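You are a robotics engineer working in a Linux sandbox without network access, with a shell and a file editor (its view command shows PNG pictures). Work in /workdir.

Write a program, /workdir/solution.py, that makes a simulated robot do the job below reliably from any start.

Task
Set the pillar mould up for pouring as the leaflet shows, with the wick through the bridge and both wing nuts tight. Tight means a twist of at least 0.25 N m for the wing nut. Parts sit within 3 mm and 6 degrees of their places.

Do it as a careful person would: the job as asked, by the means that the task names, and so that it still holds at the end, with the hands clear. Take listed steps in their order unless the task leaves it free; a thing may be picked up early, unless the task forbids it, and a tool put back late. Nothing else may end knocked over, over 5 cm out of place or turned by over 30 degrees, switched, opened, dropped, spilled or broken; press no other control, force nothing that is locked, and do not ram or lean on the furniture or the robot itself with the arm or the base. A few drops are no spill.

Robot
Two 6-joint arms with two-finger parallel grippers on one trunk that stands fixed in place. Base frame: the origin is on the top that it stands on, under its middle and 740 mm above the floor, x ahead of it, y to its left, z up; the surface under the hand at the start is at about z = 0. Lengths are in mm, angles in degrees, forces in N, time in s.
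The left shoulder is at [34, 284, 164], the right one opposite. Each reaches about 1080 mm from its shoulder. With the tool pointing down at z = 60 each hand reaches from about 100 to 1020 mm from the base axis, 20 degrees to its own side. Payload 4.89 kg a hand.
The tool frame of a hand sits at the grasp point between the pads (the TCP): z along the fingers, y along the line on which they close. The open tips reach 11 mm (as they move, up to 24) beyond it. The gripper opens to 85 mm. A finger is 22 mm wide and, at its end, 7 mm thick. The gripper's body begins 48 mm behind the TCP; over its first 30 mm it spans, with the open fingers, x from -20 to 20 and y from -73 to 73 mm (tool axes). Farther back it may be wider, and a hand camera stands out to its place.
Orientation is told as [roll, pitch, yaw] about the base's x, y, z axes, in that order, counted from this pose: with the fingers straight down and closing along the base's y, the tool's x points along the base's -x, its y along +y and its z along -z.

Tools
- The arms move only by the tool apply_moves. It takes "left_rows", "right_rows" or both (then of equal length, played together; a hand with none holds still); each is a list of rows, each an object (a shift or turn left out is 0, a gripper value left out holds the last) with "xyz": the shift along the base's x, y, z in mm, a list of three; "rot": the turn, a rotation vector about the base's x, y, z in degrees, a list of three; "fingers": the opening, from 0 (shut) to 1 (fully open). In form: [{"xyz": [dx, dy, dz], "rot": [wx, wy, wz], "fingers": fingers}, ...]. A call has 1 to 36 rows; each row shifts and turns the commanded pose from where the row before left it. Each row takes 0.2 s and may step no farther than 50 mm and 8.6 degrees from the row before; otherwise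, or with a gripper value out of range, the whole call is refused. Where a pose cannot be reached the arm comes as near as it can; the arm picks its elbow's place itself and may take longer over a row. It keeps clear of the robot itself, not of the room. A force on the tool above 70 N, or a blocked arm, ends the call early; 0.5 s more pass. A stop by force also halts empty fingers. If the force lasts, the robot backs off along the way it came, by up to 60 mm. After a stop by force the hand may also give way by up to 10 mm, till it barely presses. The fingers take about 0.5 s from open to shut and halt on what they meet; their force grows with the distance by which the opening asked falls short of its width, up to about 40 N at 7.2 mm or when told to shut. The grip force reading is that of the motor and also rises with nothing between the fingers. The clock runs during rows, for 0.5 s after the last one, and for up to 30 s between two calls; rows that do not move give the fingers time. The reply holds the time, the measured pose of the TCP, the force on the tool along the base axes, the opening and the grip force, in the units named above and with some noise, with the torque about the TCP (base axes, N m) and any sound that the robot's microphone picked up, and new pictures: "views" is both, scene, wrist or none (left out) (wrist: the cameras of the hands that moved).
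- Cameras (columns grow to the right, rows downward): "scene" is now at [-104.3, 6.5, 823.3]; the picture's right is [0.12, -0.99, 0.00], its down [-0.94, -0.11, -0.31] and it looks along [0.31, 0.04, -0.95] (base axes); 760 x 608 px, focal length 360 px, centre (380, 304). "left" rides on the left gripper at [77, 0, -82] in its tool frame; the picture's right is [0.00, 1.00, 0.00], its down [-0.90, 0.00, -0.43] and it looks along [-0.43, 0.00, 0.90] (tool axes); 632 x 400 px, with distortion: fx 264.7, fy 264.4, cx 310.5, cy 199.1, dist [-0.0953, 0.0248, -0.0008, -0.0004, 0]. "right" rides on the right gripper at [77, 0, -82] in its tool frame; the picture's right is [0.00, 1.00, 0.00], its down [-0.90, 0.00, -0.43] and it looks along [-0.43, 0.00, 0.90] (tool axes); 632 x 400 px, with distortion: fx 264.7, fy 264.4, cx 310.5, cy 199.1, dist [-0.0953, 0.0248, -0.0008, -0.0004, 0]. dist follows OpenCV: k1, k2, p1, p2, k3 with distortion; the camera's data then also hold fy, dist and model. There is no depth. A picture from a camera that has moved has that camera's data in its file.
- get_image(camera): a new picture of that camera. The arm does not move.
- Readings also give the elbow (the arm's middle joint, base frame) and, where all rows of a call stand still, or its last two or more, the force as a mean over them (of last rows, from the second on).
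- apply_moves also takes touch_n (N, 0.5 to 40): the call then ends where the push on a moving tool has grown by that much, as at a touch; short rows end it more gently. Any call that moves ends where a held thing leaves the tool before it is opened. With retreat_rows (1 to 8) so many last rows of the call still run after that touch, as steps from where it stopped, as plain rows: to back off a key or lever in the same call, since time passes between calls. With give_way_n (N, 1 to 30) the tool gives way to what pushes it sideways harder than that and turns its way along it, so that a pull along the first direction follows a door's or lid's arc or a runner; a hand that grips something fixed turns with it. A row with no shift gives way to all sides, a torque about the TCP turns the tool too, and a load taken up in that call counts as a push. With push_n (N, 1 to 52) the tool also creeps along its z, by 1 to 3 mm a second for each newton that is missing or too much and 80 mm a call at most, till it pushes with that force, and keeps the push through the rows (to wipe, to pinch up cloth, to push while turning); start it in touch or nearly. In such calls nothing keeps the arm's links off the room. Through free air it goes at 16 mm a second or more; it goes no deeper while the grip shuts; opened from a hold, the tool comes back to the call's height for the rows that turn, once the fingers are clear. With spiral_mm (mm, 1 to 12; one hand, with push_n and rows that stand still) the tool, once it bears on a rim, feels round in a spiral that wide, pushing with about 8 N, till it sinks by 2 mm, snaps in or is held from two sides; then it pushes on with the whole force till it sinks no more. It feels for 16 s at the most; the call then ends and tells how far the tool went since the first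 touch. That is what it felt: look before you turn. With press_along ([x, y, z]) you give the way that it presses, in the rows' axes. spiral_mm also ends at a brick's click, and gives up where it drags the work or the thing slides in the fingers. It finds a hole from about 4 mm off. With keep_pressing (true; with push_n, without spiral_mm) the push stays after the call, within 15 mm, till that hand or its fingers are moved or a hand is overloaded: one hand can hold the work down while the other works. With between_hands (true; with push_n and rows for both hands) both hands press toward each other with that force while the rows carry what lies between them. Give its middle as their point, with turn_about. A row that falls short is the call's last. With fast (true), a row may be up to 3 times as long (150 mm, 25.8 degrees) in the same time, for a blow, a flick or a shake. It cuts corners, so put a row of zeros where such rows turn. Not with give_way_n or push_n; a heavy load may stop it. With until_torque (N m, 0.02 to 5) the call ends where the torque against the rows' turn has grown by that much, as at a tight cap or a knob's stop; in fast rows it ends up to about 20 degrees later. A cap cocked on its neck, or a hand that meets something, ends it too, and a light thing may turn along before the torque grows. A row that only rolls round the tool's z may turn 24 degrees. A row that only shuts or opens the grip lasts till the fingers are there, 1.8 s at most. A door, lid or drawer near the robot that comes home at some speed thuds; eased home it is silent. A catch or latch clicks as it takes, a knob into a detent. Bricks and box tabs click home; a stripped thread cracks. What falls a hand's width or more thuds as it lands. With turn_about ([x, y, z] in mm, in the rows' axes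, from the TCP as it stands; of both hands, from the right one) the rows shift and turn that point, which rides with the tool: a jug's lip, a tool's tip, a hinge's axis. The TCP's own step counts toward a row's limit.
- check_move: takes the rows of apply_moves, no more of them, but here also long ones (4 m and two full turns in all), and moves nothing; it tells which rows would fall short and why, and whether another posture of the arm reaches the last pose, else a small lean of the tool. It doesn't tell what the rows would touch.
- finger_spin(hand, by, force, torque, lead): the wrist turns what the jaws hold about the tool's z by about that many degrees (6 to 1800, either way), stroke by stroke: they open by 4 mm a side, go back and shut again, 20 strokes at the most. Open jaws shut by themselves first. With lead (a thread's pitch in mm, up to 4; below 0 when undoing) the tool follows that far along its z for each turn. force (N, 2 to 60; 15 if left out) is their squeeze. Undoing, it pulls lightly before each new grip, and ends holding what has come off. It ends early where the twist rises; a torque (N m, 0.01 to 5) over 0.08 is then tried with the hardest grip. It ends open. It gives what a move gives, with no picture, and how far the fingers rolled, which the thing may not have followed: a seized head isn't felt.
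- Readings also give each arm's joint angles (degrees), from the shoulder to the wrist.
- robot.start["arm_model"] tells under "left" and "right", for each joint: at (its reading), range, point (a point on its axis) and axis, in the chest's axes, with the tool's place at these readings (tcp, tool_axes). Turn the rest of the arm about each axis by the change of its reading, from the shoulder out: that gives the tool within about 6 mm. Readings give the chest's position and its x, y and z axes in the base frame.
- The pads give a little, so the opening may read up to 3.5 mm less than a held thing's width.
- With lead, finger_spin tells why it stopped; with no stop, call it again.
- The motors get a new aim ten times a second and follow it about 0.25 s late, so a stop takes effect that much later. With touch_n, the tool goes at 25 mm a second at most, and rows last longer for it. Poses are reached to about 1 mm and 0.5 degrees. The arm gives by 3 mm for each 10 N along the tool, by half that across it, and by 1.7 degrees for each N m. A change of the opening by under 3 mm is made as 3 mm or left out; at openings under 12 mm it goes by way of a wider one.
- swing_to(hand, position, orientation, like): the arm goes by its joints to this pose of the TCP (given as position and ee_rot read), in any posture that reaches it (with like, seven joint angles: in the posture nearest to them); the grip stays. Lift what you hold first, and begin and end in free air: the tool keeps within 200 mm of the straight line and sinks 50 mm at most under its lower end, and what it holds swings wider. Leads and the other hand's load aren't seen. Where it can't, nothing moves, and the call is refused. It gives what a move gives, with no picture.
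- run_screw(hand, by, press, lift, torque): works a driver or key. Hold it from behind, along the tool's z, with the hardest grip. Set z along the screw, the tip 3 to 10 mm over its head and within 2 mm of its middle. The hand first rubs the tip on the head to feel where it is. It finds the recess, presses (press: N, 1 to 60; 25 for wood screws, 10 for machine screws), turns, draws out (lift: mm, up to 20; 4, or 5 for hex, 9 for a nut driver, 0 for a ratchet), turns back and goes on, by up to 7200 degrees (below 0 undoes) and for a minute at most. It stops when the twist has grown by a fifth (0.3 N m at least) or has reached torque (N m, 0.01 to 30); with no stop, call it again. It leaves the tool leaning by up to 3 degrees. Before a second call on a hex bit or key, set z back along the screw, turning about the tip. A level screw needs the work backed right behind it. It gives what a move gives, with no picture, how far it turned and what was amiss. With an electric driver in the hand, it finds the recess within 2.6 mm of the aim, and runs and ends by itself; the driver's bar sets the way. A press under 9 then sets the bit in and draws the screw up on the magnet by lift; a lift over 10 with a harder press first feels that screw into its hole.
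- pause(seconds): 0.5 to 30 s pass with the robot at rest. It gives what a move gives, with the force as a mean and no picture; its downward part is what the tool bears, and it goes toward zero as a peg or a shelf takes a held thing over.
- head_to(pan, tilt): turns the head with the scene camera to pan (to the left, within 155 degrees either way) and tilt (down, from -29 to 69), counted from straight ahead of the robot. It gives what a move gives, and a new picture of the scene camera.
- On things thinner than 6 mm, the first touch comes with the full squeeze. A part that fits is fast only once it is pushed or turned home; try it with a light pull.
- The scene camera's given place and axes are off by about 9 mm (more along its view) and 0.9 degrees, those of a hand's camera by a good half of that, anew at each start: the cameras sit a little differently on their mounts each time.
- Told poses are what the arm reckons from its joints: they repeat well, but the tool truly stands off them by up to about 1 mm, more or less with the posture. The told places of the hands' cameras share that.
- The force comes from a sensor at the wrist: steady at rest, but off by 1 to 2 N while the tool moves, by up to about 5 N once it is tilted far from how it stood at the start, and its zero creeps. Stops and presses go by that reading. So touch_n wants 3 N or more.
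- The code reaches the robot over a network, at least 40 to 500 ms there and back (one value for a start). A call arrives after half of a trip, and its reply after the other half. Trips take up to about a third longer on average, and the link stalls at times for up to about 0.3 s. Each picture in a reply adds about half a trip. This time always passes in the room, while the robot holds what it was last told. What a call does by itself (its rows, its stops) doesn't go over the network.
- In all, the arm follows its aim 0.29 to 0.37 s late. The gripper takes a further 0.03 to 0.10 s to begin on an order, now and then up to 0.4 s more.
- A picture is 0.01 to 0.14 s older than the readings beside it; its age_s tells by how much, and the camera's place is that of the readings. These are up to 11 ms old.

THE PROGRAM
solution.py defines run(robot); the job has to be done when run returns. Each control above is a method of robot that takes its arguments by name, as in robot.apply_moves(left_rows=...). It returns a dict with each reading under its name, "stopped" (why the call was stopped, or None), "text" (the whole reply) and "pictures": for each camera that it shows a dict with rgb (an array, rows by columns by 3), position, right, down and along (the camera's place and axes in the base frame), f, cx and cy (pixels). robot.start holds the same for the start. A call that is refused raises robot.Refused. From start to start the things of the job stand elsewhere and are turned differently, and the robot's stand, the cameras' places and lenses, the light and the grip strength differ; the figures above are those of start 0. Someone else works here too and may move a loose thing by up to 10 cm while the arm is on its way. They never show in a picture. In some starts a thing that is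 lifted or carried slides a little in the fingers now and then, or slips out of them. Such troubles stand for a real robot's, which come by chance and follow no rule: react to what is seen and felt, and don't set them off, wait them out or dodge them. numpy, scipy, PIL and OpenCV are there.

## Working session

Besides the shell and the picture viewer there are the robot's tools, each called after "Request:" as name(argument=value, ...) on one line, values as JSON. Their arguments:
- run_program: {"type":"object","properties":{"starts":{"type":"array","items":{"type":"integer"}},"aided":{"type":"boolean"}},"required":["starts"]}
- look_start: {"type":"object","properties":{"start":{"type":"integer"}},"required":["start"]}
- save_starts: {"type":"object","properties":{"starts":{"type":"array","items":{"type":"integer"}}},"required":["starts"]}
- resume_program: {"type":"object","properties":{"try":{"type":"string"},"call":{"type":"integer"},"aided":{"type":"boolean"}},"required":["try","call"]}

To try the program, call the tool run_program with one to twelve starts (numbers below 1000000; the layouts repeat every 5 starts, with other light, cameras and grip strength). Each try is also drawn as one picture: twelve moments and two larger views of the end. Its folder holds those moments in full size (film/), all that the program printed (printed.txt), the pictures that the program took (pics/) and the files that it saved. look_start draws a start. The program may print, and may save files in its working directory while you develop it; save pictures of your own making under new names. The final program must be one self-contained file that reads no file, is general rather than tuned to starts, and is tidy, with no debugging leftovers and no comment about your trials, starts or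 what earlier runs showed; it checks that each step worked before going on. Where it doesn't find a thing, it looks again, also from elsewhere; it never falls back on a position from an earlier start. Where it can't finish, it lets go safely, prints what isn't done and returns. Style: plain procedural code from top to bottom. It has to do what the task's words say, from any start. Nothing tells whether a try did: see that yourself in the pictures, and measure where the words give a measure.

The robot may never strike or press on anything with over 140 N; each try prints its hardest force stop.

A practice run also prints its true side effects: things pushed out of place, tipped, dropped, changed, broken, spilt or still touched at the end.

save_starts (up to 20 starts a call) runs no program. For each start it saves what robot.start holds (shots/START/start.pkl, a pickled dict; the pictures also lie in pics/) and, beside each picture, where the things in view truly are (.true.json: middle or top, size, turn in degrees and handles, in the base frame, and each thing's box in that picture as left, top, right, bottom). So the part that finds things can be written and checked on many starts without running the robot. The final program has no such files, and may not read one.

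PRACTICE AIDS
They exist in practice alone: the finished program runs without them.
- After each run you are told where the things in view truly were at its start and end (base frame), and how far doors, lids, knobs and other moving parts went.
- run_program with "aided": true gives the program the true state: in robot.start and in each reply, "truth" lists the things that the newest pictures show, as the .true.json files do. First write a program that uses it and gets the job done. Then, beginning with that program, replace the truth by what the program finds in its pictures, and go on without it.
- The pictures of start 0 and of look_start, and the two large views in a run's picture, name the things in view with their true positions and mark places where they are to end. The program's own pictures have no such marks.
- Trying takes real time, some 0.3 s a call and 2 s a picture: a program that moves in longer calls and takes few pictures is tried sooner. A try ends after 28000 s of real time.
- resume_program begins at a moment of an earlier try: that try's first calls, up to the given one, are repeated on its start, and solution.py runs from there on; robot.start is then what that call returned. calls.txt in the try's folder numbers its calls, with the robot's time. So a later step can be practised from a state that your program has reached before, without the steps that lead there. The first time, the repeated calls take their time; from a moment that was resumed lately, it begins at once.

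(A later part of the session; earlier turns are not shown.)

```bash
cd /workdir; cat dev/p1.py
```

```text
"""Sets the pillar mould up for pouring: seal, wick, two shells, band, collar, bridge, two wing nuts.

A pose is a 4 x 4 matrix in the base frame (mm, degrees). A part's frame sits at the middle of its foot.
A hand's frame sits at the TCP and lies like the base frame while the fingers point down and close along y.
"""
from collections import Counter
from contextlib import suppress
from functools import partial
from itertools import product

import cv2
import numpy as np
from scipy import ndimage
from scipy.optimize import least_squares
from scipy.sparse import csr_matrix
from scipy.sparse.csgraph import dijkstra
from scipy.spatial.transform import Rotation

SIDE = {'left': 1, 'right': -1}
state = {}


# ---------------------------------------------------------------- frames

def frame(place=(0, 0, 0), turn=(0, 0, 0)):
    pose = np.eye(4)
    pose[:3, :3] = Rotation.from_rotvec(turn, degrees=True).as_matrix()
    pose[:3, 3] = place
    return pose


def spot(x, y, z, yaw=0.0):
    return frame((x, y, z), (0, 0, yaw))


def inv(pose):
    return np.linalg.inv(pose)


def carry(pose, points):
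    return points @ pose[:3, :3].T + pose[:3, 3]


def heading(pose):
    return np.degrees(np.arctan2(-pose[0, 1], pose[1, 1]))


def rotvec(pose):
    return Rotation.from_matrix(pose[:3, :3]).as_rotvec(degrees=True)


def apart(a, b):
    return np.linalg.norm(a[:2, 3] - b[:2, 3])


def wrap(angle, span=360):
    return (angle + span / 2) % span - span / 2


# ---------------------------------------------------------------- shapes
# An edge point is a row: place, tangent, normal of the wall beside it, and when it shows as an edge.

TOP, FOOT, RIM, FLANK = range(4)


def arc(radius, z, mode, wall=1, x=0, span=(0, 360), n=48):
    a = np.radians(span[0] + (np.arange(n) + 0.5) / n * (span[1] - span[0]))
    c, s, o = np.cos(a), np.sin(a), np.zeros(n)
    return np.c_[x + radius * c, radius * s, o + z, -s, c, o, wall * c, wall * s, o, o + mode]


def straight(start, end, normal, mode, n):
    d = np.subtract(end, start)
    return np.array([[*(start + d * (i + 0.5) / n), *(d / np.linalg.norm(d)), *normal, mode] for i in range(n)])


def oblong(a, b, z, corner, mode):
    return np.vstack([straight((corner - a, s * b, z), (a - corner, s * b, z), (0, s, 0), mode, 30) for s in (1, -1)]
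                     + [straight((s * a, corner - b, z), (s * a, b - corner, z), (s, 0, 0), mode, 30 * b // a + 2)
                        for s in (1, -1)])


def flanks(radius, low, high, n, span=(0, 360)):
    return np.vstack([straight((radius * c, radius * s, low), (radius * c, radius * s, high), (c, s, 0), FLANK, n)
                      for c, s in arc(1, 0, RIM, span=span, n=round((span[1] - span[0]) / 10))[:, :2]])


def drum(radius, low, high, x=0, span=(0, 360)):
    return np.vstack([arc(radius, z, TOP, 1, x, span, 16)[:, :3] for z in (low, high)])


def brick(xs, ys, zs):
    return np.array([(x, y, z) for x in xs for y in ys for z in zs], float)


def slab(a, b, high):
    return brick(*(np.linspace(-half, half, int(half / 5)) for half in (a, b)), (0, high))


def shape(edges, paint, colour, bulk, hides=(), yaws=(0,), floors=(12, 0), leeway=(0.13, 0.18, 0.8), enough=0.5):
    """paint: points that show the colour; bulk: convex lumps that make up the part; hides: those that hide its edges."""
    return {'edges': np.vstack(edges), 'paint': paint[:, :3], 'colour': colour, 'bulk': list(bulk),
            'hides': list(hides), 'yaws': yaws, 'floors': floors, 'leeway': leeway, 'enough': enough,
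            'rests': [frame()], 'faintest': 0.08}


BOARD_Z = 12
POST_X = 56
HALF = (-88, 88)
POSTS = [drum(r, low, high, x) for x in (POST_X, -POST_X) for r, low, high in ((7.5, 12, 121), (4, 121, 142))]
WING = ((8, 2), (14, 6), (18.5, 14), (16.5, 20.5), (10.5, 20), (8.3, 12))
PLATE = oblong(78, 46, 12, 10, TOP)
SHAPES = {
    'stand': shape([PLATE, arc(29.4, 24.5, RIM, -1)]
                   + [arc(r, z, RIM, 1, x, n=n) for x in (POST_X, -POST_X) for r, z, n in ((7.5, 121, 24), (3, 142, 12))],
                   brick((-66, -40, 40, 66), (-38, -22, 22, 38), [12]), (-0.24, -0.12, -0.55),
                   POSTS + [slab(78, 46, 12), drum(33, 12, 25)], POSTS, range(-180, 0, 4), [0],
                   enough=0.33),
    'seal': shape([arc(20.5, 20.6, RIM), arc(12.3, 20.6, RIM, -1, n=32), arc(27.4, 2.5, RIM)],
                  arc(16.5, 20.6, RIM, n=12), (0.52, 0.19, -0.2),
                  [drum(21.5, 3, 21), drum(27.3, 0, 3)], [drum(20.7, 3, 15)]),
    'wick': shape([arc(10, 0.5, RIM, n=24), flanks(1.5, 20, 105, 14)],
                  np.vstack([arc(6, 0.5, RIM, n=8)[:, :3], brick([0], [0], (40, 60, 80, 100))]), (0.02, -0.02, -0.1),
                  [drum(10, 0, 2), drum(1.5, 2, 107)]),
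    'shell': shape([arc(21.9, 89.6, RIM, -1, span=HALF, n=28), arc(25, 88.5, RIM, span=HALF, n=28),
                    arc(27.3, 43.5, FOOT, span=HALF, n=24)]
                   + [straight((0, s * 25, 48), (0, s * 25, 88), (0, s, 0), FOOT, 10) for s in (1, -1)]
                   + [straight((0, s * 22.4, 89), (0, s * 24.6, 89), (-1, 0, 0), RIM, 2) for s in (1, -1)],
                   arc(23.4, 89.6, RIM, span=HALF, n=16), (0.03, 0.0, -0.15),
                   [drum(25, 44, 90, span=(-96, 96)), drum(27.3, 0, 44, span=(-96, 96))], yaws=range(-180, 180, 10)),
    'band': shape([arc(29, 15.6, TOP), arc(29.1, 0, FOOT), arc(25.4, 14.8, TOP, -1), arc(25.3, 1.2, FOOT, -1)],
                  arc(27.2, 15.6, RIM, n=24), (0.5, -0.55, -0.35), [drum(29, 0, 16)], leeway=(0.15, 0.22, 1.0), enough=0.45),
    'collar': shape([arc(29, 21.5, TOP), arc(29.1, 0, FOOT), arc(26.2, 21.5, TOP, -1), arc(21.9, 8, FOOT, -1)],
                    arc(27.2, 21.5, RIM, n=24), (-0.32, 0.36, -0.35), [drum(29, 0, 22)], leeway=(0.2, 0.2, 1.0)),
    'bridge': shape([oblong(70, 9, 7.4, 4, TOP), oblong(70, 9, 0, 4, FOOT), arc(2.4, 7.8, RIM, -1, n=8)]
                    + [arc(4.6, 7.8, RIM, -1, x, n=12) for x in (POST_X, -POST_X)],
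                    brick((-65, -45, -25, -10, 10, 25, 45, 65), (-4, 4), [7.4]), (0.0, 0.03, -0.85),
                    [brick(range(-70, 71, 14), (-9, 9), (0, 8))], yaws=range(-180, 0, 4), floors=(20, 12, 0),
                    leeway=(0.13, 0.18, 0.45), enough=0.55),
    'nut': shape([arc(r, z, mode, wall, span=(a + 25, a + 155), n=10) for a in (0, 180)
                  for r, z, mode, wall in ((7.8, 11, TOP, 1), (7.9, 0, FOOT, 1), (4.3, 11, RIM, -1))]
                 + [straight((s * a[0], t * 1.9, a[1]), (s * b[0], t * 1.9, b[1]), (0, t, 0), RIM, 4)
                    for s in (1, -1) for t in (1, -1) for a, b in (((8.5, 12.5), (10, 18.5)), ((10.5, 19.5), (16, 20)))],
                 np.vstack([arc(6, 11, RIM, n=8)[:, :3], brick((-15, -13, -11, 11, 13, 15), [0], [20])]), (0.2, -0.68, -0.3),
                 [drum(8, 0, 11), brick((-18.5, 18.5), (-2, 2), (8, 21))], yaws=range(-180, 0, 10),
                 leeway=(0.15, 0.27, 1.2), enough=0.33),
    'board': {'colour': (0.3, -0.23, -0.7), 'leeway': (0.12, 0.14, 0.6)},
}


def any_way_up(kind, profile, paint, turns, step, edges=(), span=(0, 360)):
    """The shape of a part as it shows from any side, with its profile of radii and heights turned through the span.

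    turns: the ways that it may come to rest; step: that of the yaws to try.
    """
    model, sides = SHAPES[kind], list(zip(profile, profile[1:] + profile[:1]))
    edges = [*edges, *(arc(r, z, RIM, span=span, n=8 + int(r * np.ptp(span) / 300)) for r, z in profile if r > 3),
             *(flanks(r, low, high, int(high - low) // 4, span) for (r, low), (_, high) in sides if high > low + 5)]
    if span == HALF:
        edges += [straight((0, s * a[0], a[1]), (0, s * b[0], b[1]), (-1, 0, 0), RIM, 1 + abs(b[1] - a[1]) // 5)
                  for a, b in sides for s in (1, -1)]
    solid = np.zeros((480, 160), np.float32)
    if profile:
        cv2.fillPoly(solid, [np.int32(4 * np.add(profile, (0, 1)))], 1)
    corners, rests = np.vstack(model['bulk']), []
    middle = (corners.min(axis=0) + corners.max(axis=0)) / 2
    for turn in [(0, 0, 0), *turns]:
        rest = frame(turn=turn) @ frame(-middle)
        rest[2, 3] -= carry(rest, corners)[:, 2].min()
        rests += [rest, spot(0, 0, 0, 180) @ rest]
    return dict(model, edges=np.vstack(edges), paint=paint[:, :3], hides=[], yaws=range(0, 180, step), rests=rests, faintest=0.03,
                middle=middle, solid=cv2.erode(solid, np.ones((5, 5))), from_x=0 if span == HALF else -99)


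def pitches(*angles):
    return [(0, angle, 0) for angle in angles]


SHAPES.update({
    'fallen seal': any_way_up('seal', [(0, 0), (27.3, 0), (27.3, 3), (21, 3), (20.5, 20.6), (12.3, 20.6), (12.3, 17), (0, 17)],
                              arc(17, 10, RIM, n=12), pitches(20, 45, 72, 110, 155, 180), 15),
    'fallen wick': any_way_up('wick', [(1.5, 0), (1.5, 107), (0, 107), (0, 0)], brick([0], [0], range(10, 105, 8)),
                              pitches(25, 55, 80, 90, 100), 3, [arc(10, 0.5, RIM, n=24)]),
    'fallen shell': any_way_up('shell', [(21.9, 0), (27.3, 0), (27.3, 44), (25, 44), (25, 90), (21.9, 90)],
                               np.vstack([arc(23.4, z, RIM, span=(-70, 70), n=5) for z in (15, 45, 75)]),
                               pitches(-98, -90, -80, -20, 20, 80, 91, 100), 5, span=HALF),
    'fallen band': any_way_up('band', [(25.4, 0), (29, 0), (29, 16), (25.4, 16)],
                              arc(27.2, 8, RIM, n=24), pitches(18, 40, 65, 90), 15),
    'fallen collar': any_way_up('collar', [(25.3, 0), (29, 0), (29, 22), (26.2, 22), (21.9, 8), (25.3, 8)],
                                arc(27.2, 11, RIM, n=24), pitches(18, 40, 65, 90), 15),
    'fallen bridge': any_way_up('bridge', [], brick(range(-45, 46, 18), (-4, 4), [4]),
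                                pitches(8, 20, 40, 60) + [(25, 0, 0)], 4, [SHAPES['bridge']['edges']]),
    'fallen nut': any_way_up('nut', [(4, 0), (7.9, 0), (7.9, 11), (4, 11)],
                             np.vstack([brick((-13, 13), [0], (10, 13, 16)), brick((-4, 4), (-5, 5), [5])]),
                             [(35, 0, 0), (89, 15, -15), (89, -15, 15), (121, 0, 0), (180, 0, 0), (0, 30, 0)], 10,
                             [straight((s * a[0], 0, a[1]), (s * b[0], 0, b[1]), (0, 1, 0), RIM, 5)
                              for s in (1, -1) for a, b in zip(WING, WING[1:])]),
})


def bulk(kind, pose):
    return [carry(pose, lump) for lump in SHAPES[kind]['bulk']]


def height(lumps):
    return max(lump[:, 2].max() for lump in lumps)


def depth(lumps):
    return min(lump[:, 2].min() for lump in lumps)


def tip_reach(opening):
    return np.interp(opening, [0, 17, 43, 58, 85], [23.7, 24.1, 21.9, 19.0, 10.8])


def finger_lumps(opening):
    y, tip = opening / 2, -tip_reach(opening)
    lumps = [brick((-38, 20), (-45, 45), (58, 80))]
    for s in (1, -1):
        lumps += [brick((-11, 11), (s * y, s * (y + 8)), (tip, tip + 38)),
                  np.vstack([brick((-9, 9), (s * (y + 7), s * (y + 14)), [tip + 4]),
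                             brick((-15, 15), (s * y, s * (y + 20)), [tip + 38])]),
                  np.vstack([brick((-20, 20), (s * (y - 2), s * (y + 32)), [tip + 38]),
                             brick((-20, 20), (s * 2, s * 76), [70])])]
    return lumps


def hand_lumps(opening):
    return finger_lumps(opening) + [brick((-102, 54), (-30, 30), (80, 120))]


# ---------------------------------------------------------------- pictures

def make_view(picture, hand, pose, opening):
    lens = np.array([[picture['f'], 0, picture['cx']], [0, picture['fy'], picture['cy']], [0, 0, 1]])
    rgb = cv2.undistort(np.asarray(picture['rgb'], np.float32), lens, np.array(picture['dist'], float))
    axes = Rotation.from_matrix(np.array([picture['right'], picture['down'], picture['along']]).T)
    return {'rgb': cv2.GaussianBlur(rgb, (0, 0), 0.6), 'lens': lens, 'hand': hand, 'pose': pose, 'opening': opening,
            'told': frame(picture['position'], axes.as_rotvec(degrees=True))}


def camera(view):
    return view['told'] @ state['eye'][view['hand']]


def project(view, points, seat=None):
    q = carry(inv(camera(view) if seat is None else seat), points)
    return q[:, :2] / np.maximum(q[:, 2:], 1) * view['lens'].diagonal()[:2] + view['lens'][:2, 2]


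def sample(image, pixels):
    pixels = np.float32(pixels)
    return cv2.remap(image, pixels[..., 0], pixels[..., 1], cv2.INTER_LINEAR)


def hue(rgb):
    """Red and blue against green, and brightness, all as logarithms."""
    c = np.log(rgb + 8)
    return np.stack([c[..., 0] - c[..., 1], c[..., 2] - c[..., 1], c.mean(axis=-1)], axis=-1)


def white_of(view):
    colours = hue(view['rgb'][::4, ::4]).reshape(-1, 3)
    pale = (colours[:, 2] > np.median(colours[:, 2])) & (np.hypot(colours[:, 0], colours[:, 1]) < 0.25)
    return np.median(colours[pale], axis=0) if pale.any() else np.array([0, 0, 5.0])


def likeness(kind, rgb, hand):
    off = (hue(rgb) - state['white'][hand] - SHAPES[kind]['colour']) / SHAPES[kind]['leeway']
    return np.exp(-0.5 * np.sum(off ** 2, axis=-1))


def skyline(view, lumps):
    """For each pixel, the height of the tallest thing in the way there."""
    tops = np.full(view['rgb'].shape[:2], 1e4, np.float32)
    tops[3:-3, 3:-3] = -1e4
    lumps = [(lump[:, 2].max(), lump) for lump in lumps]
    lumps += [(1e4, carry(view['pose'], lump)) for lump in finger_lumps(view['opening'])]
    for top, lump in sorted(lumps, key=lambda pair: pair[0]):
        hull = cv2.convexHull(np.int32(np.clip(project(view, lump), -3000, 3000).round()))
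        cv2.polylines(cv2.fillConvexPoly(tops, hull, float(top)), [hull], True, float(top), 3)
    return tops


def unhidden(view, tops, points):
    at = np.clip(np.int32(project(view, points) + 0.5), 0, np.array(tops.shape[::-1]) - 1)
    return tops[at[:, 1], at[:, 0]] < points[:, 2] + 2


def showing(kind, edges, toward):
    """Which of the edges show to an eye that lies in these directions from them."""
    model, toward = SHAPES[kind], toward / np.linalg.norm(toward, axis=-1, keepdims=True)
    facing, above, mode = np.sum(edges[:, 6:9] * toward, axis=-1), toward[..., 2] > 0, edges[:, 9]
    shows = ((mode == RIM) | (mode == TOP) & ((facing < 0.001) == above) | (mode == FOOT) & ((facing > 0.03) == above)
             | (mode == FLANK) & (abs(facing) < 0.087 * np.linalg.norm(toward[..., :2], axis=-1)))
    if 'solid' in model and shows.any():
        x, y, z = np.moveaxis((edges[:, :3] + np.arange(1, 90, 1.5)[:, None, None] * toward)[:, shows], 2, 0)
        inside = (sample(model['solid'], 4 * np.dstack([np.hypot(x, y), z + 1])) > 0.5) & (x > model['from_x'])
        shows[shows] = ~inside.any(axis=0)
    return shows


def find_edges(view, pixels, normals, reach):
    """The picture's edge points within reach of the pixels, along the normals, and whether each is a clear one."""
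    steps = np.arange(-reach - 1.5, reach + 1.6, 0.25)
    profile = sample(view['rgb'], pixels[:, None] + steps[:, None] * normals[:, None])
    slope = cv2.GaussianBlur(np.linalg.norm(profile[:, 6:] - profile[:, :-6], axis=2), (9, 1), 1.5)
    steps, middle = steps[4:-4], slope[:, 1:-1]
    peaks = np.where((middle >= slope[:, :-2]) & (middle > slope[:, 2:]), middle, 0)
    row, i = np.arange(len(pixels)), np.argmax(np.sqrt(peaks) * np.exp(-0.5 * (steps / reach) ** 2), axis=1)
    before, peak, after = slope[row, i], peaks[row, i], slope[row, i + 2]
    shift = np.clip(0.5 * (before - after) / np.minimum(before - 2 * peak + after, -1e-6), -1, 1)
    found = pixels + (steps[i] + 0.25 * shift)[:, None] * normals
    side = normals[:, ::-1] * (1, -1)
    ends = sample(view['rgb'], np.stack([found + side, found - side], axis=1))
    return found, peak > np.maximum(5, 1.5 * np.linalg.norm(ends[:, 0] - ends[:, 1], axis=1))


def trace(kind, edges, pose, view, tops, reach):
    """Seeks the edges of a part at this pose in the view.

    Gives the rows that were clearly found, their pixels and normals, and how many rows ought to have shown.
    """
    seen = showing(kind, edges, (inv(pose) @ camera(view))[:3, 3] - edges[:, :3])
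    seen = edges[seen & unhidden(view, tops, carry(pose, edges[:, :3]))]
    if not len(seen):
        return seen, np.zeros((0, 2)), np.zeros((0, 2)), 0
    pixels = project(view, carry(pose, seen[:, :3]))
    along = project(view, carry(pose, seen[:, :3] + 0.2 * seen[:, 3:6])) - pixels
    normals = along[:, ::-1] * (1, -1) / (np.linalg.norm(along, axis=1, keepdims=True) + 1e-9)
    found, clear = find_edges(view, pixels, normals, reach)
    return seen[clear], found[clear], normals[clear], len(seen)


def cover(kind, pose, view, others=()):
    return skyline(view, [carry(pose, lump) for lump in SHAPES[kind]['hides']] + list(others))


def outline(kind, pose, view):
    """The shape's edges, each moved to where this view shows it: the part as it looks in the grip."""
    edges, found, _, _ = trace(kind, SHAPES[kind]['edges'], pose, view, cover(kind, pose, view), 3)
    seat = inv(pose) @ camera(view)
    depth = carry(inv(seat), edges[:, :3])[:, 2:]
    edges[:, :3] = carry(seat, np.c_[found, np.ones(len(found))] @ inv(view['lens']).T * depth)
    edges[:, 9] = RIM
    return edges


def fit(kind, guess, views, spread, others=(), pivot=None, reaches=(4, 2.5, 1.5), eye_spread=(0,) * 6, edges=None):
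    """Shifts and turns the guess about the pivot, by about spread, till the shape's edges lie on those of the views.

    With eye_spread the camera's seat on the hand is fitted too. Gives the pose and a merit from 0 to 1:
    the share of the edges that were found, times how well the colour matches.
    """
    hand = views[0]['hand']
    edges = SHAPES[kind]['edges'] if edges is None else edges
    pivot = frame(guess[:3, 3]) if pivot is None else pivot
    scale, eye = np.r_[spread, eye_spread].astype(float), state['eye'][hand]

    def unpack(x):
        d = scale.copy()
        d[scale > 0] *= x
        return pivot @ frame(d[:3], d[3:6]) @ inv(pivot) @ guess, eye @ frame(d[6:9], d[9:])

    def misses(x):
        pose, seat = unpack(x)
        return np.concatenate([np.sum((project(view, carry(pose, rows[:, :3]), view['told'] @ seat) - found) * normals, axis=1)
                               for view, (rows, found, normals, _) in zip(views, marks)])

    def cost(x):
        r = misses(x) / (0.25 * reach)
        return np.r_[np.sign(r) * np.sqrt(np.log1p(r * r)), x]

    x, pose = np.zeros(np.count_nonzero(scale)), guess
    for reach in reaches:
        covers = [cover(kind, pose, view, others) for view in views]
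        marks = [trace(kind, edges, pose, view, tops, reach) for view, tops in zip(views, covers)]
        if sum(len(mark[0]) for mark in marks) < 8:
            return guess, 0.0
        x = least_squares(cost, x, max_nfev=20).x
        pose, state['eye'][hand] = unpack(x)
    paint = carry(pose, SHAPES[kind]['paint'])
    colours = np.concatenate([likeness(kind, sample(view['rgb'], project(view, paint)[None])[0], hand) for view in views])
    in_sight = np.concatenate([unhidden(view, tops, paint) for view, tops in zip(views, covers)])
    share = np.sum(abs(misses(x)) < 0.8) / sum(mark[3] for mark in marks)
    return pose, share * np.sqrt(colours[in_sight].mean() if in_sight.any() else np.percentile(colours, 80))


CELL = 1.5
MARGIN = 60


def plan_view(kind, views, corner, size, z):
    """The views laid onto the level z: the direction of their edges (doubled, as cosine and sine) and the colour's match.

    Where a view tells what has changed, the rest counts for little.
    """
    sums, gate = np.zeros((4, size[1], size[0]), np.float32), 1
    for view in views:
        grid = np.array([[CELL, 0, corner[0]], [0, CELL, corner[1]], [0, 0, z], [0, 0, 1]])
        lay = partial(cv2.warpPerspective, M=view['lens'] @ inv(camera(view))[:3] @ grid, dsize=size,
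                      flags=cv2.INTER_LINEAR | cv2.WARP_INVERSE_MAP)
        flat = lay(view['rgb'])
        gx, gy = (cv2.Sobel(np.log(flat + 20), -1, *order, scale=1 / 8) for order in ((1, 0), (0, 1)))
        xx, yy, xy = (cv2.GaussianBlur(np.sum(a * b, axis=2), (0, 0), 0.6) for a, b in ((gx, gx), (gy, gy), (gx, gy)))
        strength = xx + yy + 0.002
        valid = cv2.erode(np.float32(lay(np.float32(skyline(view, []) < 0)) > 0.99), np.ones((3, 3)))
        sums += valid * np.array([(xx - yy) / strength, 2 * xy / strength, likeness(kind, flat, view['hand']), valid])
        if 'changed' in view:
            gate = lay(view['changed'])
    return gate * sums[:3] / np.maximum(sums[3], 1)


def candidates(kind, views, low, high, floor, most):
    """The likeliest poses, for each way that it may rest, of a part on this floor with its middle between two corners."""
    model, maps, poses = SHAPES[kind], {}, []
    nx, ny = np.int32(np.subtract(high, low) / CELL)
    corner, size = np.subtract(low, MARGIN * CELL), (nx + 2 * MARGIN, ny + 2 * MARGIN)

    def under(point):
        level = round(point[2] / 3)
        if level not in maps:
            maps[level] = plan_view(kind, views, corner, size, floor + 3 * level)
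        i, j = np.int32(np.round(point[:2] / CELL)) + MARGIN
        return maps[level][:, j:j + ny, i:i + nx]

    for rest in model['rests']:
        edges = model['edges'][(abs(model['edges'][:, 3:6] @ rest[2, :3]) < 0.7) & showing(kind, model['edges'], rest[2, :3])]
        edges = edges[::1 + len(edges) // 64]
        best, yaws = np.zeros((2, ny, nx), np.float32)
        for yaw in model['yaws']:
            turned = spot(0, 0, 0, yaw) @ rest
            tangents = edges[:, 3:6] @ turned[:3, :3].T
            angles = np.float32(2 * np.arctan2(tangents[:, 0], -tangents[:, 1]))
            layers = [under(point) for point in carry(turned, edges[:, :3])]
            score = sum(np.cos(a) * layer[0] + np.sin(a) * layer[1] for a, layer in zip(angles, layers)) / len(edges)
            score *= sum(under(point)[2] for point in carry(turned, model['paint'])) / len(model['paint'])
            yaws[score > best] = yaw
            best = np.maximum(best, score)
        for _ in range(most):
            j, i = np.unravel_index(np.argmax(best), best.shape)
            if best[j, i] > model['faintest']:
                poses.append(spot(low[0] + CELL * i, low[1] + CELL * j, floor, yaws[j, i]) @ rest)
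            cv2.circle(best, (int(i), int(j)), 12, 0, -1)
    return poses


def level_spread(kind, shift, rise=0):
    return shift, shift, rise, 0, 0, 2 * shift * (len(SHAPES[kind]['yaws']) > 1)


def find(kind, views, low, high, others=()):
    """The upright parts of a kind that the views show between the corners low and high, the clearest first."""
    fits = [fit(kind, guess, views, level_spread(kind, 4), others)
            for floor in SHAPES[kind]['floors'] for guess in candidates(kind, views, low, high, floor, 4)]
    found = []
    for pose, merit in sorted(fits, key=lambda pair: -pair[1]):
        if merit > SHAPES[kind]['enough'] and all(apart(pose, other) > 25 for other in found):
            found.append(pose)
    return found


def find_board(view, low, high):
    """The bulk of the wooden board that the view shows between the corners low and high, as a list of lumps."""
    wood = plan_view('board', [view], low, tuple(np.int32(np.subtract(high, low) / CELL)), BOARD_Z)[2] > 0.25
    wood = ndimage.distance_transform_edt(ndimage.binary_fill_holes(ndimage.binary_closing(wood, iterations=3))) > 20 / CELL
    if wood.sum() * CELL ** 2 < 5000:
        return []
    middle, size, yaw = cv2.minAreaRect(np.float32(np.argwhere(wood.T) * CELL + low))
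    return [carry(spot(*middle, 0, yaw), slab(size[0] / 2 + 20, size[1] / 2 + 20, BOARD_Z))]


def tilt(pose):
    return np.degrees(np.arccos(np.clip(pose[2, 2], -1, 1)))


def changes(kind, view, earlier):
    """The patches of the part's colour that have come since an earlier view from the same pose, each with its size.

    A patch is the view, with the line of sight to the patch and with how much each pixel has changed.
    """
    now, then = (seen['lens'] @ inv(camera(seen))[:3, [0, 1, 3]] for seen in (view, earlier))
    aligned = cv2.warpPerspective(earlier['rgb'], now @ inv(then), view['rgb'].shape[1::-1], borderMode=cv2.BORDER_REPLICATE)
    old, new, near = np.log(aligned + 20), np.log(view['rgb'] + 20), np.ones((3, 3))
    old += np.median(new - old)
    changed = np.maximum(new - cv2.dilate(old, near), cv2.erode(old, near) - new).max(axis=2) > 0.1
    weight = changed * likeness(kind, view['rgb'], view['hand']) * (skyline(view, []) < 0)
    labels, count = ndimage.label(cv2.dilate(np.uint8(weight > 0.3), np.ones((7, 7))))
    sizes, patches = ndimage.sum(weight, labels, range(1, count + 1)), []
    changed = 0.25 + 0.75 * cv2.dilate(np.float32(changed), np.ones((9, 9)))
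    for i in np.flatnonzero(sizes > 20):
        row, column = ndimage.center_of_mass(weight, labels, i + 1)
        patches.append((sizes[i], dict(view, changed=changed, ray=camera(view)[:3, :3] @ inv(view['lens']) @ (column, row, 1))))
    return patches


def place_of(patch, z):
    eye = camera(patch)[:3, 3]
    return (eye + patch['ray'] * (z - eye[2]) / patch['ray'][2])[:2]


def search_radius(kind):
    """How far a part's middle may lie from its patch."""
    return 12 + 0.35 * np.ptp(np.vstack(SHAPES[kind]['bulk']), axis=0).max()
```

```bash
cd /workdir; sed -n 1,470p dev/p2.py
```

```text
# ---------------------------------------------------------------- moving

CAMERA_AT = np.array([-77.0, 0.0, 81.8])
STILL = {'xyz': [0, 0, 0]}
TRAVEL_Z = 280
READY = (280, 100, 400, 0)
WAY_TO_PARK = ((260, 286, 520, 0), (180, 249, 520, 0), (97, 244, 520, 0), (4, 249, 520, -45), (-74, 300, 520, -90))


def reading(name):
    return np.array(state['reply'][state['hand'] + '_' + name], float)


def hand_pose():
    turn = Rotation.from_euler('xyz', reading('ee_rot'), degrees=True).as_rotvec(degrees=True)
    return frame(reading('position') - state['bias'].get(state['hand'], 0), turn)


def own(x, y, z, yaw):
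    """An upright hand pose, with y and yaw counted toward the working arm's own side."""
    side = SIDE[state['hand']]
    return spot(x, side * y, z, side * yaw)


def wrist_middle():
    return -57 * SIDE[state['hand']]


def wrist_turn(pose):
    """How far the wrist has to roll from the middle of its range for this pose."""
    return wrap(heading(pose) - wrist_middle())


def raised(pose, by):
    return spot(0, 0, by) @ pose


def at_height(pose, z):
    return raised(pose, z - pose[2, 3])


def by_air(start, end):
    """The corners of a way from start to end that passes over everything."""
    if apart(start, end) < 15 and abs(wrist_turn(end) - wrist_turn(start)) < 10:
        return [end]
    return [at_height(start, max(start[2, 3], TRAVEL_Z)), at_height(end, max(end[2, 3], TRAVEL_Z)), end]


def rows_through(poses, step=45, swing=8):
    rows = []
    for start, end in zip([hand_pose(), *poses], poses):
        shift, roll = end[:3, 3] - start[:3, 3], wrist_turn(end) - wrist_turn(start)
        lean = rotvec(spot(0, 0, 0, -roll) @ end @ inv(start))
        n = 1 + int(max(np.linalg.norm(shift) / step, np.hypot(roll, np.linalg.norm(lean)) / swing))
        turns = [spot(0, 0, 0, roll * t) @ frame(turn=lean * t) for t in np.linspace(0, 1, n + 1)]
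        rows += [{'xyz': (shift / n).tolist(), 'rot': rotvec(b @ inv(a)).tolist()} for a, b in zip(turns, turns[1:])]
        rows.append(STILL)
    return rows


def reachable(*poses):
    rows = [row for row in rows_through(poses, 1000, 90) if row is not STILL]
    return 'every row is in reach' in state['robot'].check_move(**{state['hand'] + '_rows': rows})['text']


def play(rows, **options):
    """Runs the rows as far as the arm can follow them. Tells whether that went without a stop."""
    for i in range(0, len(rows), 36):
        state['reply'] = state['robot'].apply_moves(**{state['hand'] + '_rows': rows[i:i + 36]}, **options)
        if state['reply']['stopped'] or 'out of reach' in state['reply']['text']:
            break
    return not state['reply']['stopped']


def go(*poses, opening=None, step=45, within=5, **options):
    rows = rows_through(poses, step)
    if opening is not None:
        rows[0] = dict(rows[0], fingers=opening / 85)
    if not play(rows + [STILL] * ('views' in options), **options):
        raise RuntimeError('the arm was stopped on its way: ' + state['reply']['stopped'])
    if np.linalg.norm((hand_pose() - poses[-1])[:3, 3]) > within:
        raise RuntimeError('the arm fell short')


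def look(*poses, **options):
    """Goes through the poses, as near as the arm can, and takes a picture with the hand's camera."""
    go(*poses or [hand_pose()], views='wrist', within=60, **options)
    return make_view(state['reply']['pictures'][state['hand']], state['hand'], hand_pose(), reading('gripper_width'))


def settle(pose):
    for _ in range(4):
        miss = inv(pose) @ hand_pose()
        if np.linalg.norm(miss[:3, 3]) > 0.3 or np.linalg.norm(rotvec(miss)) > 0.25:
            go(pose, step=10)


def grip(opening):
    play([{'fingers': opening / 85}, STILL, STILL])


def sink(z, push):
    """Goes gently down to the height z, or till it has met the push."""
    depth = round(hand_pose()[2, 3] - z)
    play([{'xyz': [0, 0, -1]}] * depth, touch_n=push)


def rise():
    """Draws the hand up over everything. A leaning hand is then set upright, by the joints if the straight way is barred."""
    start, ready = hand_pose(), own(*READY)
    go(at_height(start, max(start[2, 3], TRAVEL_Z)), step=25, within=60)
    if tilt(start) > 15 and reachable(ready):
        go(ready)
    elif tilt(start) > 15:
        state['reply'] = state['robot'].swing_to(hand=state['hand'], position=ready[:3, 3].tolist(), orientation=[0, 0, 0],
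                                                 like=reading('joint angles').tolist())


def change_hands():
    rise()
    go(own(*READY), *(own(*corner) for corner in WAY_TO_PARK), opening=85)
    state['hand'] = 'left' if state['hand'] == 'right' else 'right'
    go(*(own(*corner) for corner in WAY_TO_PARK[::-1]), own(*READY))


def come_down(pose, slack):
    """Brings the open hand straight down to the pose, to within the slack. What it meets is noted under both fingertips."""
    if play(rows_through([raised(pose, 12)], 5), touch_n=8):
        sink(pose[2, 3], 4)
    if hand_pose()[2, 3] > pose[2, 3] + slack:
        opening = reading('gripper_width')
        for s in (1, -1):
            tip = carry(hand_pose(), brick((-8, 0, 8), (s * (opening / 2 + 2), s * (opening / 2 + 6)), [-tip_reach(opening)]))
            state['bumps'].append(np.vstack([tip, tip * (1, 1, 0)]))
        raise RuntimeError('the fingers met something on their way down')


def clearance(pose, opening, lumps):
    """The least gap between the lumps and a hand that comes straight down to this pose."""
    points = carry(inv(pose), np.vstack(lumps))
    return min(np.c_[lump.min(axis=0) - points, (points - lump.max(axis=0))[:, :2]].max(axis=1).min()
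               for lump in hand_lumps(opening))


# ---------------------------------------------------------------- carrying low over the table

PACE = 5
SAG = 10
# The foot of the robot's mast, its arm bases, and the room that is left to the leaflet.
KEEP_OUT = ([brick((-100, 55), (-35, 35), (0, 115))] + [carry(spot(60, y, 0), drum(70, 0, 230)) for y in (420, -420)]
            + [brick((315 + z // 2, 700), (-600, 600), (0, z)) for z in range(30, 300, 30)])
TABLE_EDGE = brick((-200, 10), (-600, 600), (0, 45))


def cells(points, corner):
    return np.int32(np.round((points[..., :2] - corner) / PACE))


def relief(lumps, ground, margin, corner, size):
    """A map by x and y of the heights that have to be cleared, with each lump widened by the margin."""
    heights = np.full(size, ground, np.float32)
    for lump in sorted(lumps, key=lambda lump: height([lump])):
        cv2.fillConvexPoly(heights, cv2.convexHull(cells(lump, corner)[:, ::-1].copy()), float(max(ground, height([lump]))))
    return cv2.dilate(heights, cv2.getStructuringElement(cv2.MORPH_ELLIPSE, (2 * margin // PACE + 1,) * 2))


def cloud(lumps):
    """Points all through the lumps."""
    t = np.linspace(0, 1, 11)[:, None, None, None]
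    return np.unique(np.vstack([(t * lump + (1 - t) * lump[:, None]).reshape(-1, 3) for lump in lumps]).round(), axis=0)


def least_heights(heights, body):
    """For each place of the map, how high the body has to be held to clear it."""
    at = -cells(body, 0)
    reach = abs(at).max()
    depths = np.full((2 * reach + 1,) * 2, -1e4)
    np.maximum.at(depths, tuple((at + reach).T), -body[:, 2])
    return ndimage.grey_dilation(heights, footprint=depths > -1e4, structure=depths, mode='nearest')


def cheapest_way(toll, start, goal):
    """The cells from start to goal through a grid by yaw, x and y with the least toll in all."""
    index = np.arange(toll.size).reshape(toll.shape)
    toll = np.pad(toll[1:-1, 1:-1, 1:-1], 1, constant_values=1e6).ravel()
    steps = np.array([(1, 0, 0), (0, 1, 0), (0, 0, 1), (0, 1, 1), (0, 1, -1)])
    a = np.tile(index.ravel(), len(steps))
    b = np.concatenate([np.roll(index, step, (0, 1, 2)).ravel() for step in steps])
    costs = np.repeat(np.linalg.norm(steps, axis=1), index.size) * (toll[a] + toll[b]) + 8 * abs(toll[a] - toll[b])
    _, onward = dijkstra(csr_matrix((costs, (a, b))), False, index[tuple(goal)], return_predecessors=True)
    way = [index[tuple(start)]]
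    while onward[way[-1]] >= 0:
        way.append(onward[way[-1]])
    return np.array(np.unravel_index(way, index.shape)).T


def low_way(kind, goal):
    """The corners of a way to over the goal on which the held part stays as low as the other things allow."""
    start = hand_pose()
    lean = inv(spot(*start[:3, 3], heading(start))) @ start
    body = carry(lean, cloud(hand_lumps(reading('gripper_width')) + bulk(kind, state['held'])))
    ends = np.array([start[:2, 3], goal[:2, 3]])
    corner = ends.min(axis=0) - 150
    lumps = [lump + (0, 0, SAG) for lump in standing_bulk()] + KEEP_OUT + [TABLE_EDGE]
    heights = relief(lumps, state['ground'], 12, corner, cells(ends.max(axis=0) + 150, corner))
    rolls = np.array([wrist_turn(start), wrist_turn(goal)])
    grid = np.arange(max(rolls.min() - 60, -170), min(rolls.max() + 60, 170), 8)
    needs = 8 + np.array([least_heights(heights, carry(spot(0, 0, 0, wrist_middle() + roll), body)) for roll in grid])
    turns = [1 + np.argmin(abs(grid[1:-1] - roll)) for roll in rolls]
    toll = 1 + np.maximum(needs - needs.min(), ndimage.gaussian_filter(needs - needs.min(), 1)) / 15
    way = cheapest_way(toll, *np.c_[turns, cells(ends, corner)])
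    poses = [start, *(spot(*corner + PACE * cell[1:], 0, wrist_middle() + grid[cell[0]]) @ lean for cell in way[3:-1:3]), goal]
    levels = [needs[tuple(way[3 * i:3 * i + 4].T)].max() for i in range(len(poses) - 1)]
    return [at_height(pose, z) for z, pair in zip(levels, zip(poses, poses[1:])) for pose in pair]


def bring(kind, goal):
    """Carries the held part, slowly and by touch, to over the goal: low down, or by air where the arm can't follow that."""
    way = low_way(kind, goal)
    if reachable(*way[::1 + len(way) // 24], way[-1]):
        rows = [row for row in rows_through(way, 22) if np.linalg.norm([*row['xyz'], *row.get('rot', [])]) > 0.5]
        if not play(rows, touch_n=10):
            raise RuntimeError('the arm was stopped on its way: ' + state['reply']['stopped'])
    if np.linalg.norm((hand_pose() - way[-1])[:3, 3]) > 8:
        go(*by_air(hand_pose(), way[-1]), step=22, touch_n=10)


# ---------------------------------------------------------------- finding the stand and the parts

STAND_AREA = (40, -200), (340, 200)
OVERVIEWS = ((230, 0, 290, 0), (250, -50, 330, 20), (200, 50, 290, -25))
AROUND_STAND = ((20, 0, 200, 0), (20, 40, 190, 50), (10, -70, 200, 0), (30, -50, 240, -45), (0, -10, 190, -90))
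OVER_STAND = (150, 20, 290, -90)
SURVEYS = ((150, -230, 290, -90), (240, -270, 290, -70), (90, -200, 300, -110), (230, -40, 300, -15))


def look_from(pose):
    return look(*by_air(hand_pose(), pose), opening=85)


def mounted_bulk():
    return [lump for kind, seat in state['mounted'] for lump in bulk(kind, state['stand'] @ seat)]


def standing_bulk():
    return bulk('stand', state['stand']) + mounted_bulk() + state['loose'] + state['bumps']


def boards():
    return state['boards']['left'] + state['boards']['right']


def alike(kind, pose, before):
    """Of the poses in which a part looks the same, the one that is turned most like the pose before."""
    turn = wrap(heading(before) - heading(pose))
    return pose @ spot(0, 0, 0, turn - wrap(turn, {'shell': 360, 'stand': 180, 'bridge': 180, 'nut': 180}.get(kind, 1)))


def calibrate():
    """Finds the stand, and from several views of it how this hand's camera really sits."""
    hand = state['hand']
    for overview in OVERVIEWS:
        state['eye'][hand] = np.eye(4)
        view = look_from(own(*overview))
        state['white'][hand] = white_of(view)
        for guess in candidates('stand', [view], *STAND_AREA, 0, 1):
            state['stand'] = guess
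            poses = [frame(guess[:3, 3]) @ own(*offset) for offset in AROUND_STAND]
            views = [look(pose) for pose in poses if reachable(pose)]
            if len(views) < 4:
                continue
            for edges, reaches in ((PLATE, (14, 8, 4)), (None, (4, 3, 2, 1.5))):
                state['stand'], merit = fit('stand', state['stand'], views, level_spread('stand', 10),
                                            reaches=reaches, eye_spread=(5, 5, 8, 1, 1, 1), edges=edges)
            if merit > 0.65:
                return
    raise RuntimeError('the stand was not found')


def follow_stand(view, others=()):
    """Brings the stand's pose up to date from a view. Tells whether the stand is still about where it was."""
    before = state['stand']
    pose, merit = fit('stand', before, [view], level_spread('stand', 0.7), mounted_bulk() + list(others), reaches=(2, 1.5))
    shifted, better = fit('stand', before, [view], level_spread('stand', 3), mounted_bulk() + list(others), reaches=(7, 4, 2.5, 1.5))
    if better > merit + 0.12:
        pose, merit = shifted, better
    if merit < SHAPES['stand']['enough']:
        for overview in OVERVIEWS:
            view = look(*by_air(hand_pose(), own(*overview)))
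            for pose in find('stand', [view], *STAND_AREA)[:1]:
                state['stand'] = alike('stand', pose, before)
                return False
        raise RuntimeError('the stand was not found')
    state['stand'] = pose
    return apart(pose, before) < 5


def survey(wanted):
    """Looks over the side across from the working arm for a loose part. Gives the view and the part's pose.

    Notes the board there, the bulk of the other loose parts, and the height of the tall ones that it didn't see.
    """
    side = SIDE[state['hand']]
    low, high = (-40, min(90 * side, -430 * side)), (340, max(90 * side, -430 * side))
    left_to_do = Counter(kind for kind, _ in STEPS[len(state['mounted']):])
    for place in SURVEYS:
        view = look_from(own(*place))
        if place == SURVEYS[0]:
            state['boards'][state['hand']] = find_board(view, low, high)
        lumps = bulk('stand', state['stand']) + mounted_bulk()
        loose = [(kind, part) for kind in left_to_do for part in find(kind, [view], low, high, lumps)]
        for kind, part in sorted(loose, key=lambda pair: apart(pair[1], state['stand'])):
            if kind == wanted:
                unseen = left_to_do - Counter(other for other, _ in loose)
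                state['ground'] = BOARD_Z + (height(SHAPES['wick']['bulk']) if unseen['wick'] or unseen['shell'] else 8)
                state['loose'] = [lump for other, at in loose if at is not part for lump in bulk(other, at)]
                return view, part
    return None


def seek(kind):
    """Finds a loose part with the hand that can reach it."""
    found = survey(kind)
    if not found:
        change_hands()
        found = survey(kind)
    if not found:
        raise RuntimeError('it was not found standing anywhere')
    return found


# ---------------------------------------------------------------- standing a dropped part up again

ANY = range(0, 360, 10)
# How a part is taken whichever way it lies. middle, yaws: the lines that the fingers may close on;
# skew: how far they may close across such a line; rights: the tilt from which the part falls back onto its foot.
TAKES = {
    'seal': dict(middle=(0, 0, 8), yaws=ANY, skew=90, width=52, open=72, rights=30),
    'wick': dict(middle=(0, 0, 30), yaws=ANY, skew=45, width=3, open=34, rights=10),
    'shell': dict(middle=(4, 0, 40), yaws=(0, 180), skew=0, width=54, open=74, rights=5),
    'band': dict(middle=(0, 0, 8), yaws=ANY, skew=90, width=57, open=76, rights=30),
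    'collar': dict(middle=(0, 0, 11), yaws=ANY, skew=90, width=57, open=76, rights=30),
    'bridge': dict(middle=(0, 0, 4), yaws=(0, 180), skew=0, width=18, open=34, rights=30),
    'nut': dict(middle=(0, 0, 15), yaws=(90, -90), skew=90, width=36, open=52, rights=5),
}
WRIST = [brick((-108, -85, -60, 54), (-28, 0, 28), (77, 122)), drum(38, 80, 150), drum(46, 150, 235)]
HOUSING = np.vstack([arc(62 * np.cos(a), -62 * np.sin(a), RIM, n=12)[:, :3] for a in (0, 0.5, 1, 1.4)])
MOST_LEAN = 65
MAP_CORNER, MAP_SIZE = np.array([-300, -700]), (200, 280)


def table_map(margin=0):
    return relief(standing_bulk() + boards() + KEEP_OUT, 0, margin, MAP_CORNER, MAP_SIZE)


def read_off(grid, points):
    x, y = np.moveaxis(np.clip(cells(points, MAP_CORNER), 0, np.subtract(MAP_SIZE, 1)), -1, 0)
    return grid[x, y]


def shortfall(heights, points):
    """How far the points have to be raised to clear the map."""
    return max(0, np.max(read_off(heights, points) - points[:, 2]))


def open_table():
    """A map of how far the bare table reaches all round each place, on the half that the working hand looks after."""
    y = SIDE[state['hand']] * (MAP_CORNER[1] + PACE * np.arange(MAP_SIZE[1]))
    bare = (table_map() + relief([TABLE_EDGE], 0, 0, MAP_CORNER, MAP_SIZE) == 0) & (-400 < y) & (y < 110)
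    return PACE * ndimage.distance_transform_edt(bare)


def rested(kind, pose, heights):
    """The pose, raised or lowered so that the part neither floats over what lies under it nor sinks into that."""
    body = np.vstack(bulk(kind, pose))
    under, lowest = read_off(heights, body), body[:, 2].min()
    return raised(pose, np.clip(lowest, under.min(), under.max()) - lowest)


def find_any_way_up(kind, views, patch, floors, others):
    """The best fitting pose and its merit for a part that has come to rest at the patch, whichever way up."""
    name, heights, guesses = 'fallen ' + kind, table_map(), []
    for floor in floors:
        place = place_of(patch, floor + 12)
        guesses += candidates(name, [*views, patch], place - search_radius(kind), place + search_radius(kind), floor, 1)
    for reaches, rise_by in (((6, 3), 3), ((4, 2.5, 1.5), 1)):
        fits = [fit(name, guess, views, (3, 3, rise_by, 8, 8, 8), others, frame(carry(guess, SHAPES[name]['middle'])), reaches)
                for guess in guesses]
        fits = [(rested(kind, pose, heights), merit * (1 - 0.03 * abs(rested(kind, pose, heights) - pose)[2, 3])
                 * sample(patch['changed'], project(patch, carry(pose, SHAPES[name]['paint']))[None]).mean())
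                for pose, merit in fits]
        guesses = [pose for pose, _ in sorted(fits, key=lambda pair: -pair[1])[:5]]
    return max(fits, key=lambda pair: pair[1], default=(frame(), 0))


def find_dropped(kind):
    """Looks at what has changed since the part was sought, and gives the poses of the parts of its kind that lie there."""
    if state['before'][0]['hand'] != state['hand']:
        change_hands()
    patches = [pair for earlier in state['before'] for pair in changes(kind, look_from(earlier['pose']), earlier)]
    others, tried = bulk('stand', state['stand']) + mounted_bulk(), []
    for _, patch in sorted(patches, key=lambda pair: -pair[0]):
        place, floors = place_of(patch, 20), [0, BOARD_Z]
        if len(tried) > 2 or any(np.linalg.norm(place - other) < 35 for other in tried):
            continue
        tried.append(place)
        if np.linalg.norm(place - state['stand'][:2, 3]) < 90:
            floors += sorted({25, height(mounted_bulk() + others[-1:])})
        poses = [spot(np.clip(place[0], 70, 320), place[1], 0) @ own(*offset) for offset in AROUND_STAND]
        poses = [pose for pose in poses if reachable(*by_air(hand_pose(), pose))][:4]
        if len(poses) > 1:
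            views = [look_from(poses[0])] + [look(pose) for pose in poses[1:]]
            radius = search_radius(kind) + 10
            upright = find(kind, views, place - radius, place + radius, others)
            pose, merit = (upright[0], 1) if upright else find_any_way_up(kind, views, patch, floors, others)
            if merit > 0.27:
                yield pose


def arm_points(pose, hand):
    """Points all through the hand at this pose, and under the housings of the wrist's three joints."""
    side, wrist = SIDE[state['hand']], carry(pose, np.array([0, 0, 242]))
    x, y = wrist[:2] - state['robot'].start['arm_model'][state['hand']]['point'][0][:2]
    bearing = np.arctan2(y, x) + side * np.arcsin(min(134 / np.hypot(x, y), 1))
    across = np.array([-np.sin(bearing), np.cos(bearing), 0])
    ahead = np.cross(across, pose[:3, 2])
    knee = wrist - 100 * ahead / np.linalg.norm(ahead)
    middles = (wrist, (wrist + knee) / 2, knee, knee + 64 * side * across, knee + 127 * side * across)
    return np.vstack([carry(pose, hand), *(HOUSING + middle for middle in middles)])


def leaning(place, yaw, lean):
    return spot(*place, yaw) @ frame(turn=(0, lean, 0))


def ways_to_take(kind, pose, tilt_left, hand):
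    """The clear ways to take a part as it lies so that it can be turned till this tilt is left, the easiest first.

    Each is a hand pose, the part's pose in that hand, and the lean that the hand is to end with.
    The bite is how deep the line that the fingers close on lies within the pads, counted from their lowest corner.
    """
    take, heights, ways = TAKES[kind], table_map(), []
    lines = [pose @ spot(*take['middle'], yaw) for yaw in take['yaws']]
    flattest = min(abs(line[2, 1]) for line in lines)
    skews = range(-take['skew'], take['skew'] + 1, 15) if tilt_left == 180 else [0]
    for line, skew, lean in product(lines, skews, range(-MOST_LEAN, MOST_LEAN + 1, 10)):
        if abs(line[2, 1]) > flattest + 0.05:
            continue
        yaw, _, pitch = Rotation.from_matrix(line[:3, :3]).as_euler('ZXY', degrees=True)
        lean_after = lean - pitch + np.clip(pitch, -tilt_left, tilt_left)
        level = leaning(line[:3, 3], yaw + skew, lean)
        if abs(lean_after) > MOST_LEAN or abs(wrist_turn(level)) > 165:
            continue
        bite = 11
        for _ in range(2):
            grasp = level @ spot((bite - 11) * np.clip(lean / 20, -1, 1), 0, tip_reach(take['width']) - bite)
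            lift = shortfall(heights, arm_points(grasp, hand) - (0, 0, 0.5))
            bite = max(2, bite - lift / abs(level[2, :3]).sum())
        if lift < 2.5:
            held = inv(raised(grasp, lift)) @ leaning(line[:3, 3], yaw, pitch) @ inv(line) @ pose
            ways.append((max(abs(lean), abs(lean_after)) + 3 * (lift - bite) + abs(skew), raised(grasp, lift), held, lean_after))
    return [way[1:] for way in sorted(ways, key=lambda way: way[0])]


def free_places(pose):
    """Places to set a part down, the nearest first: on the bare table, or where other parts stood on this hand's board."""
    spots = brick(range(60, 300, 20), range(-380, 400, 20), [0])
    places = [place for place in state['vacant'] if SIDE[state['hand']] * place[1] < 0]
```

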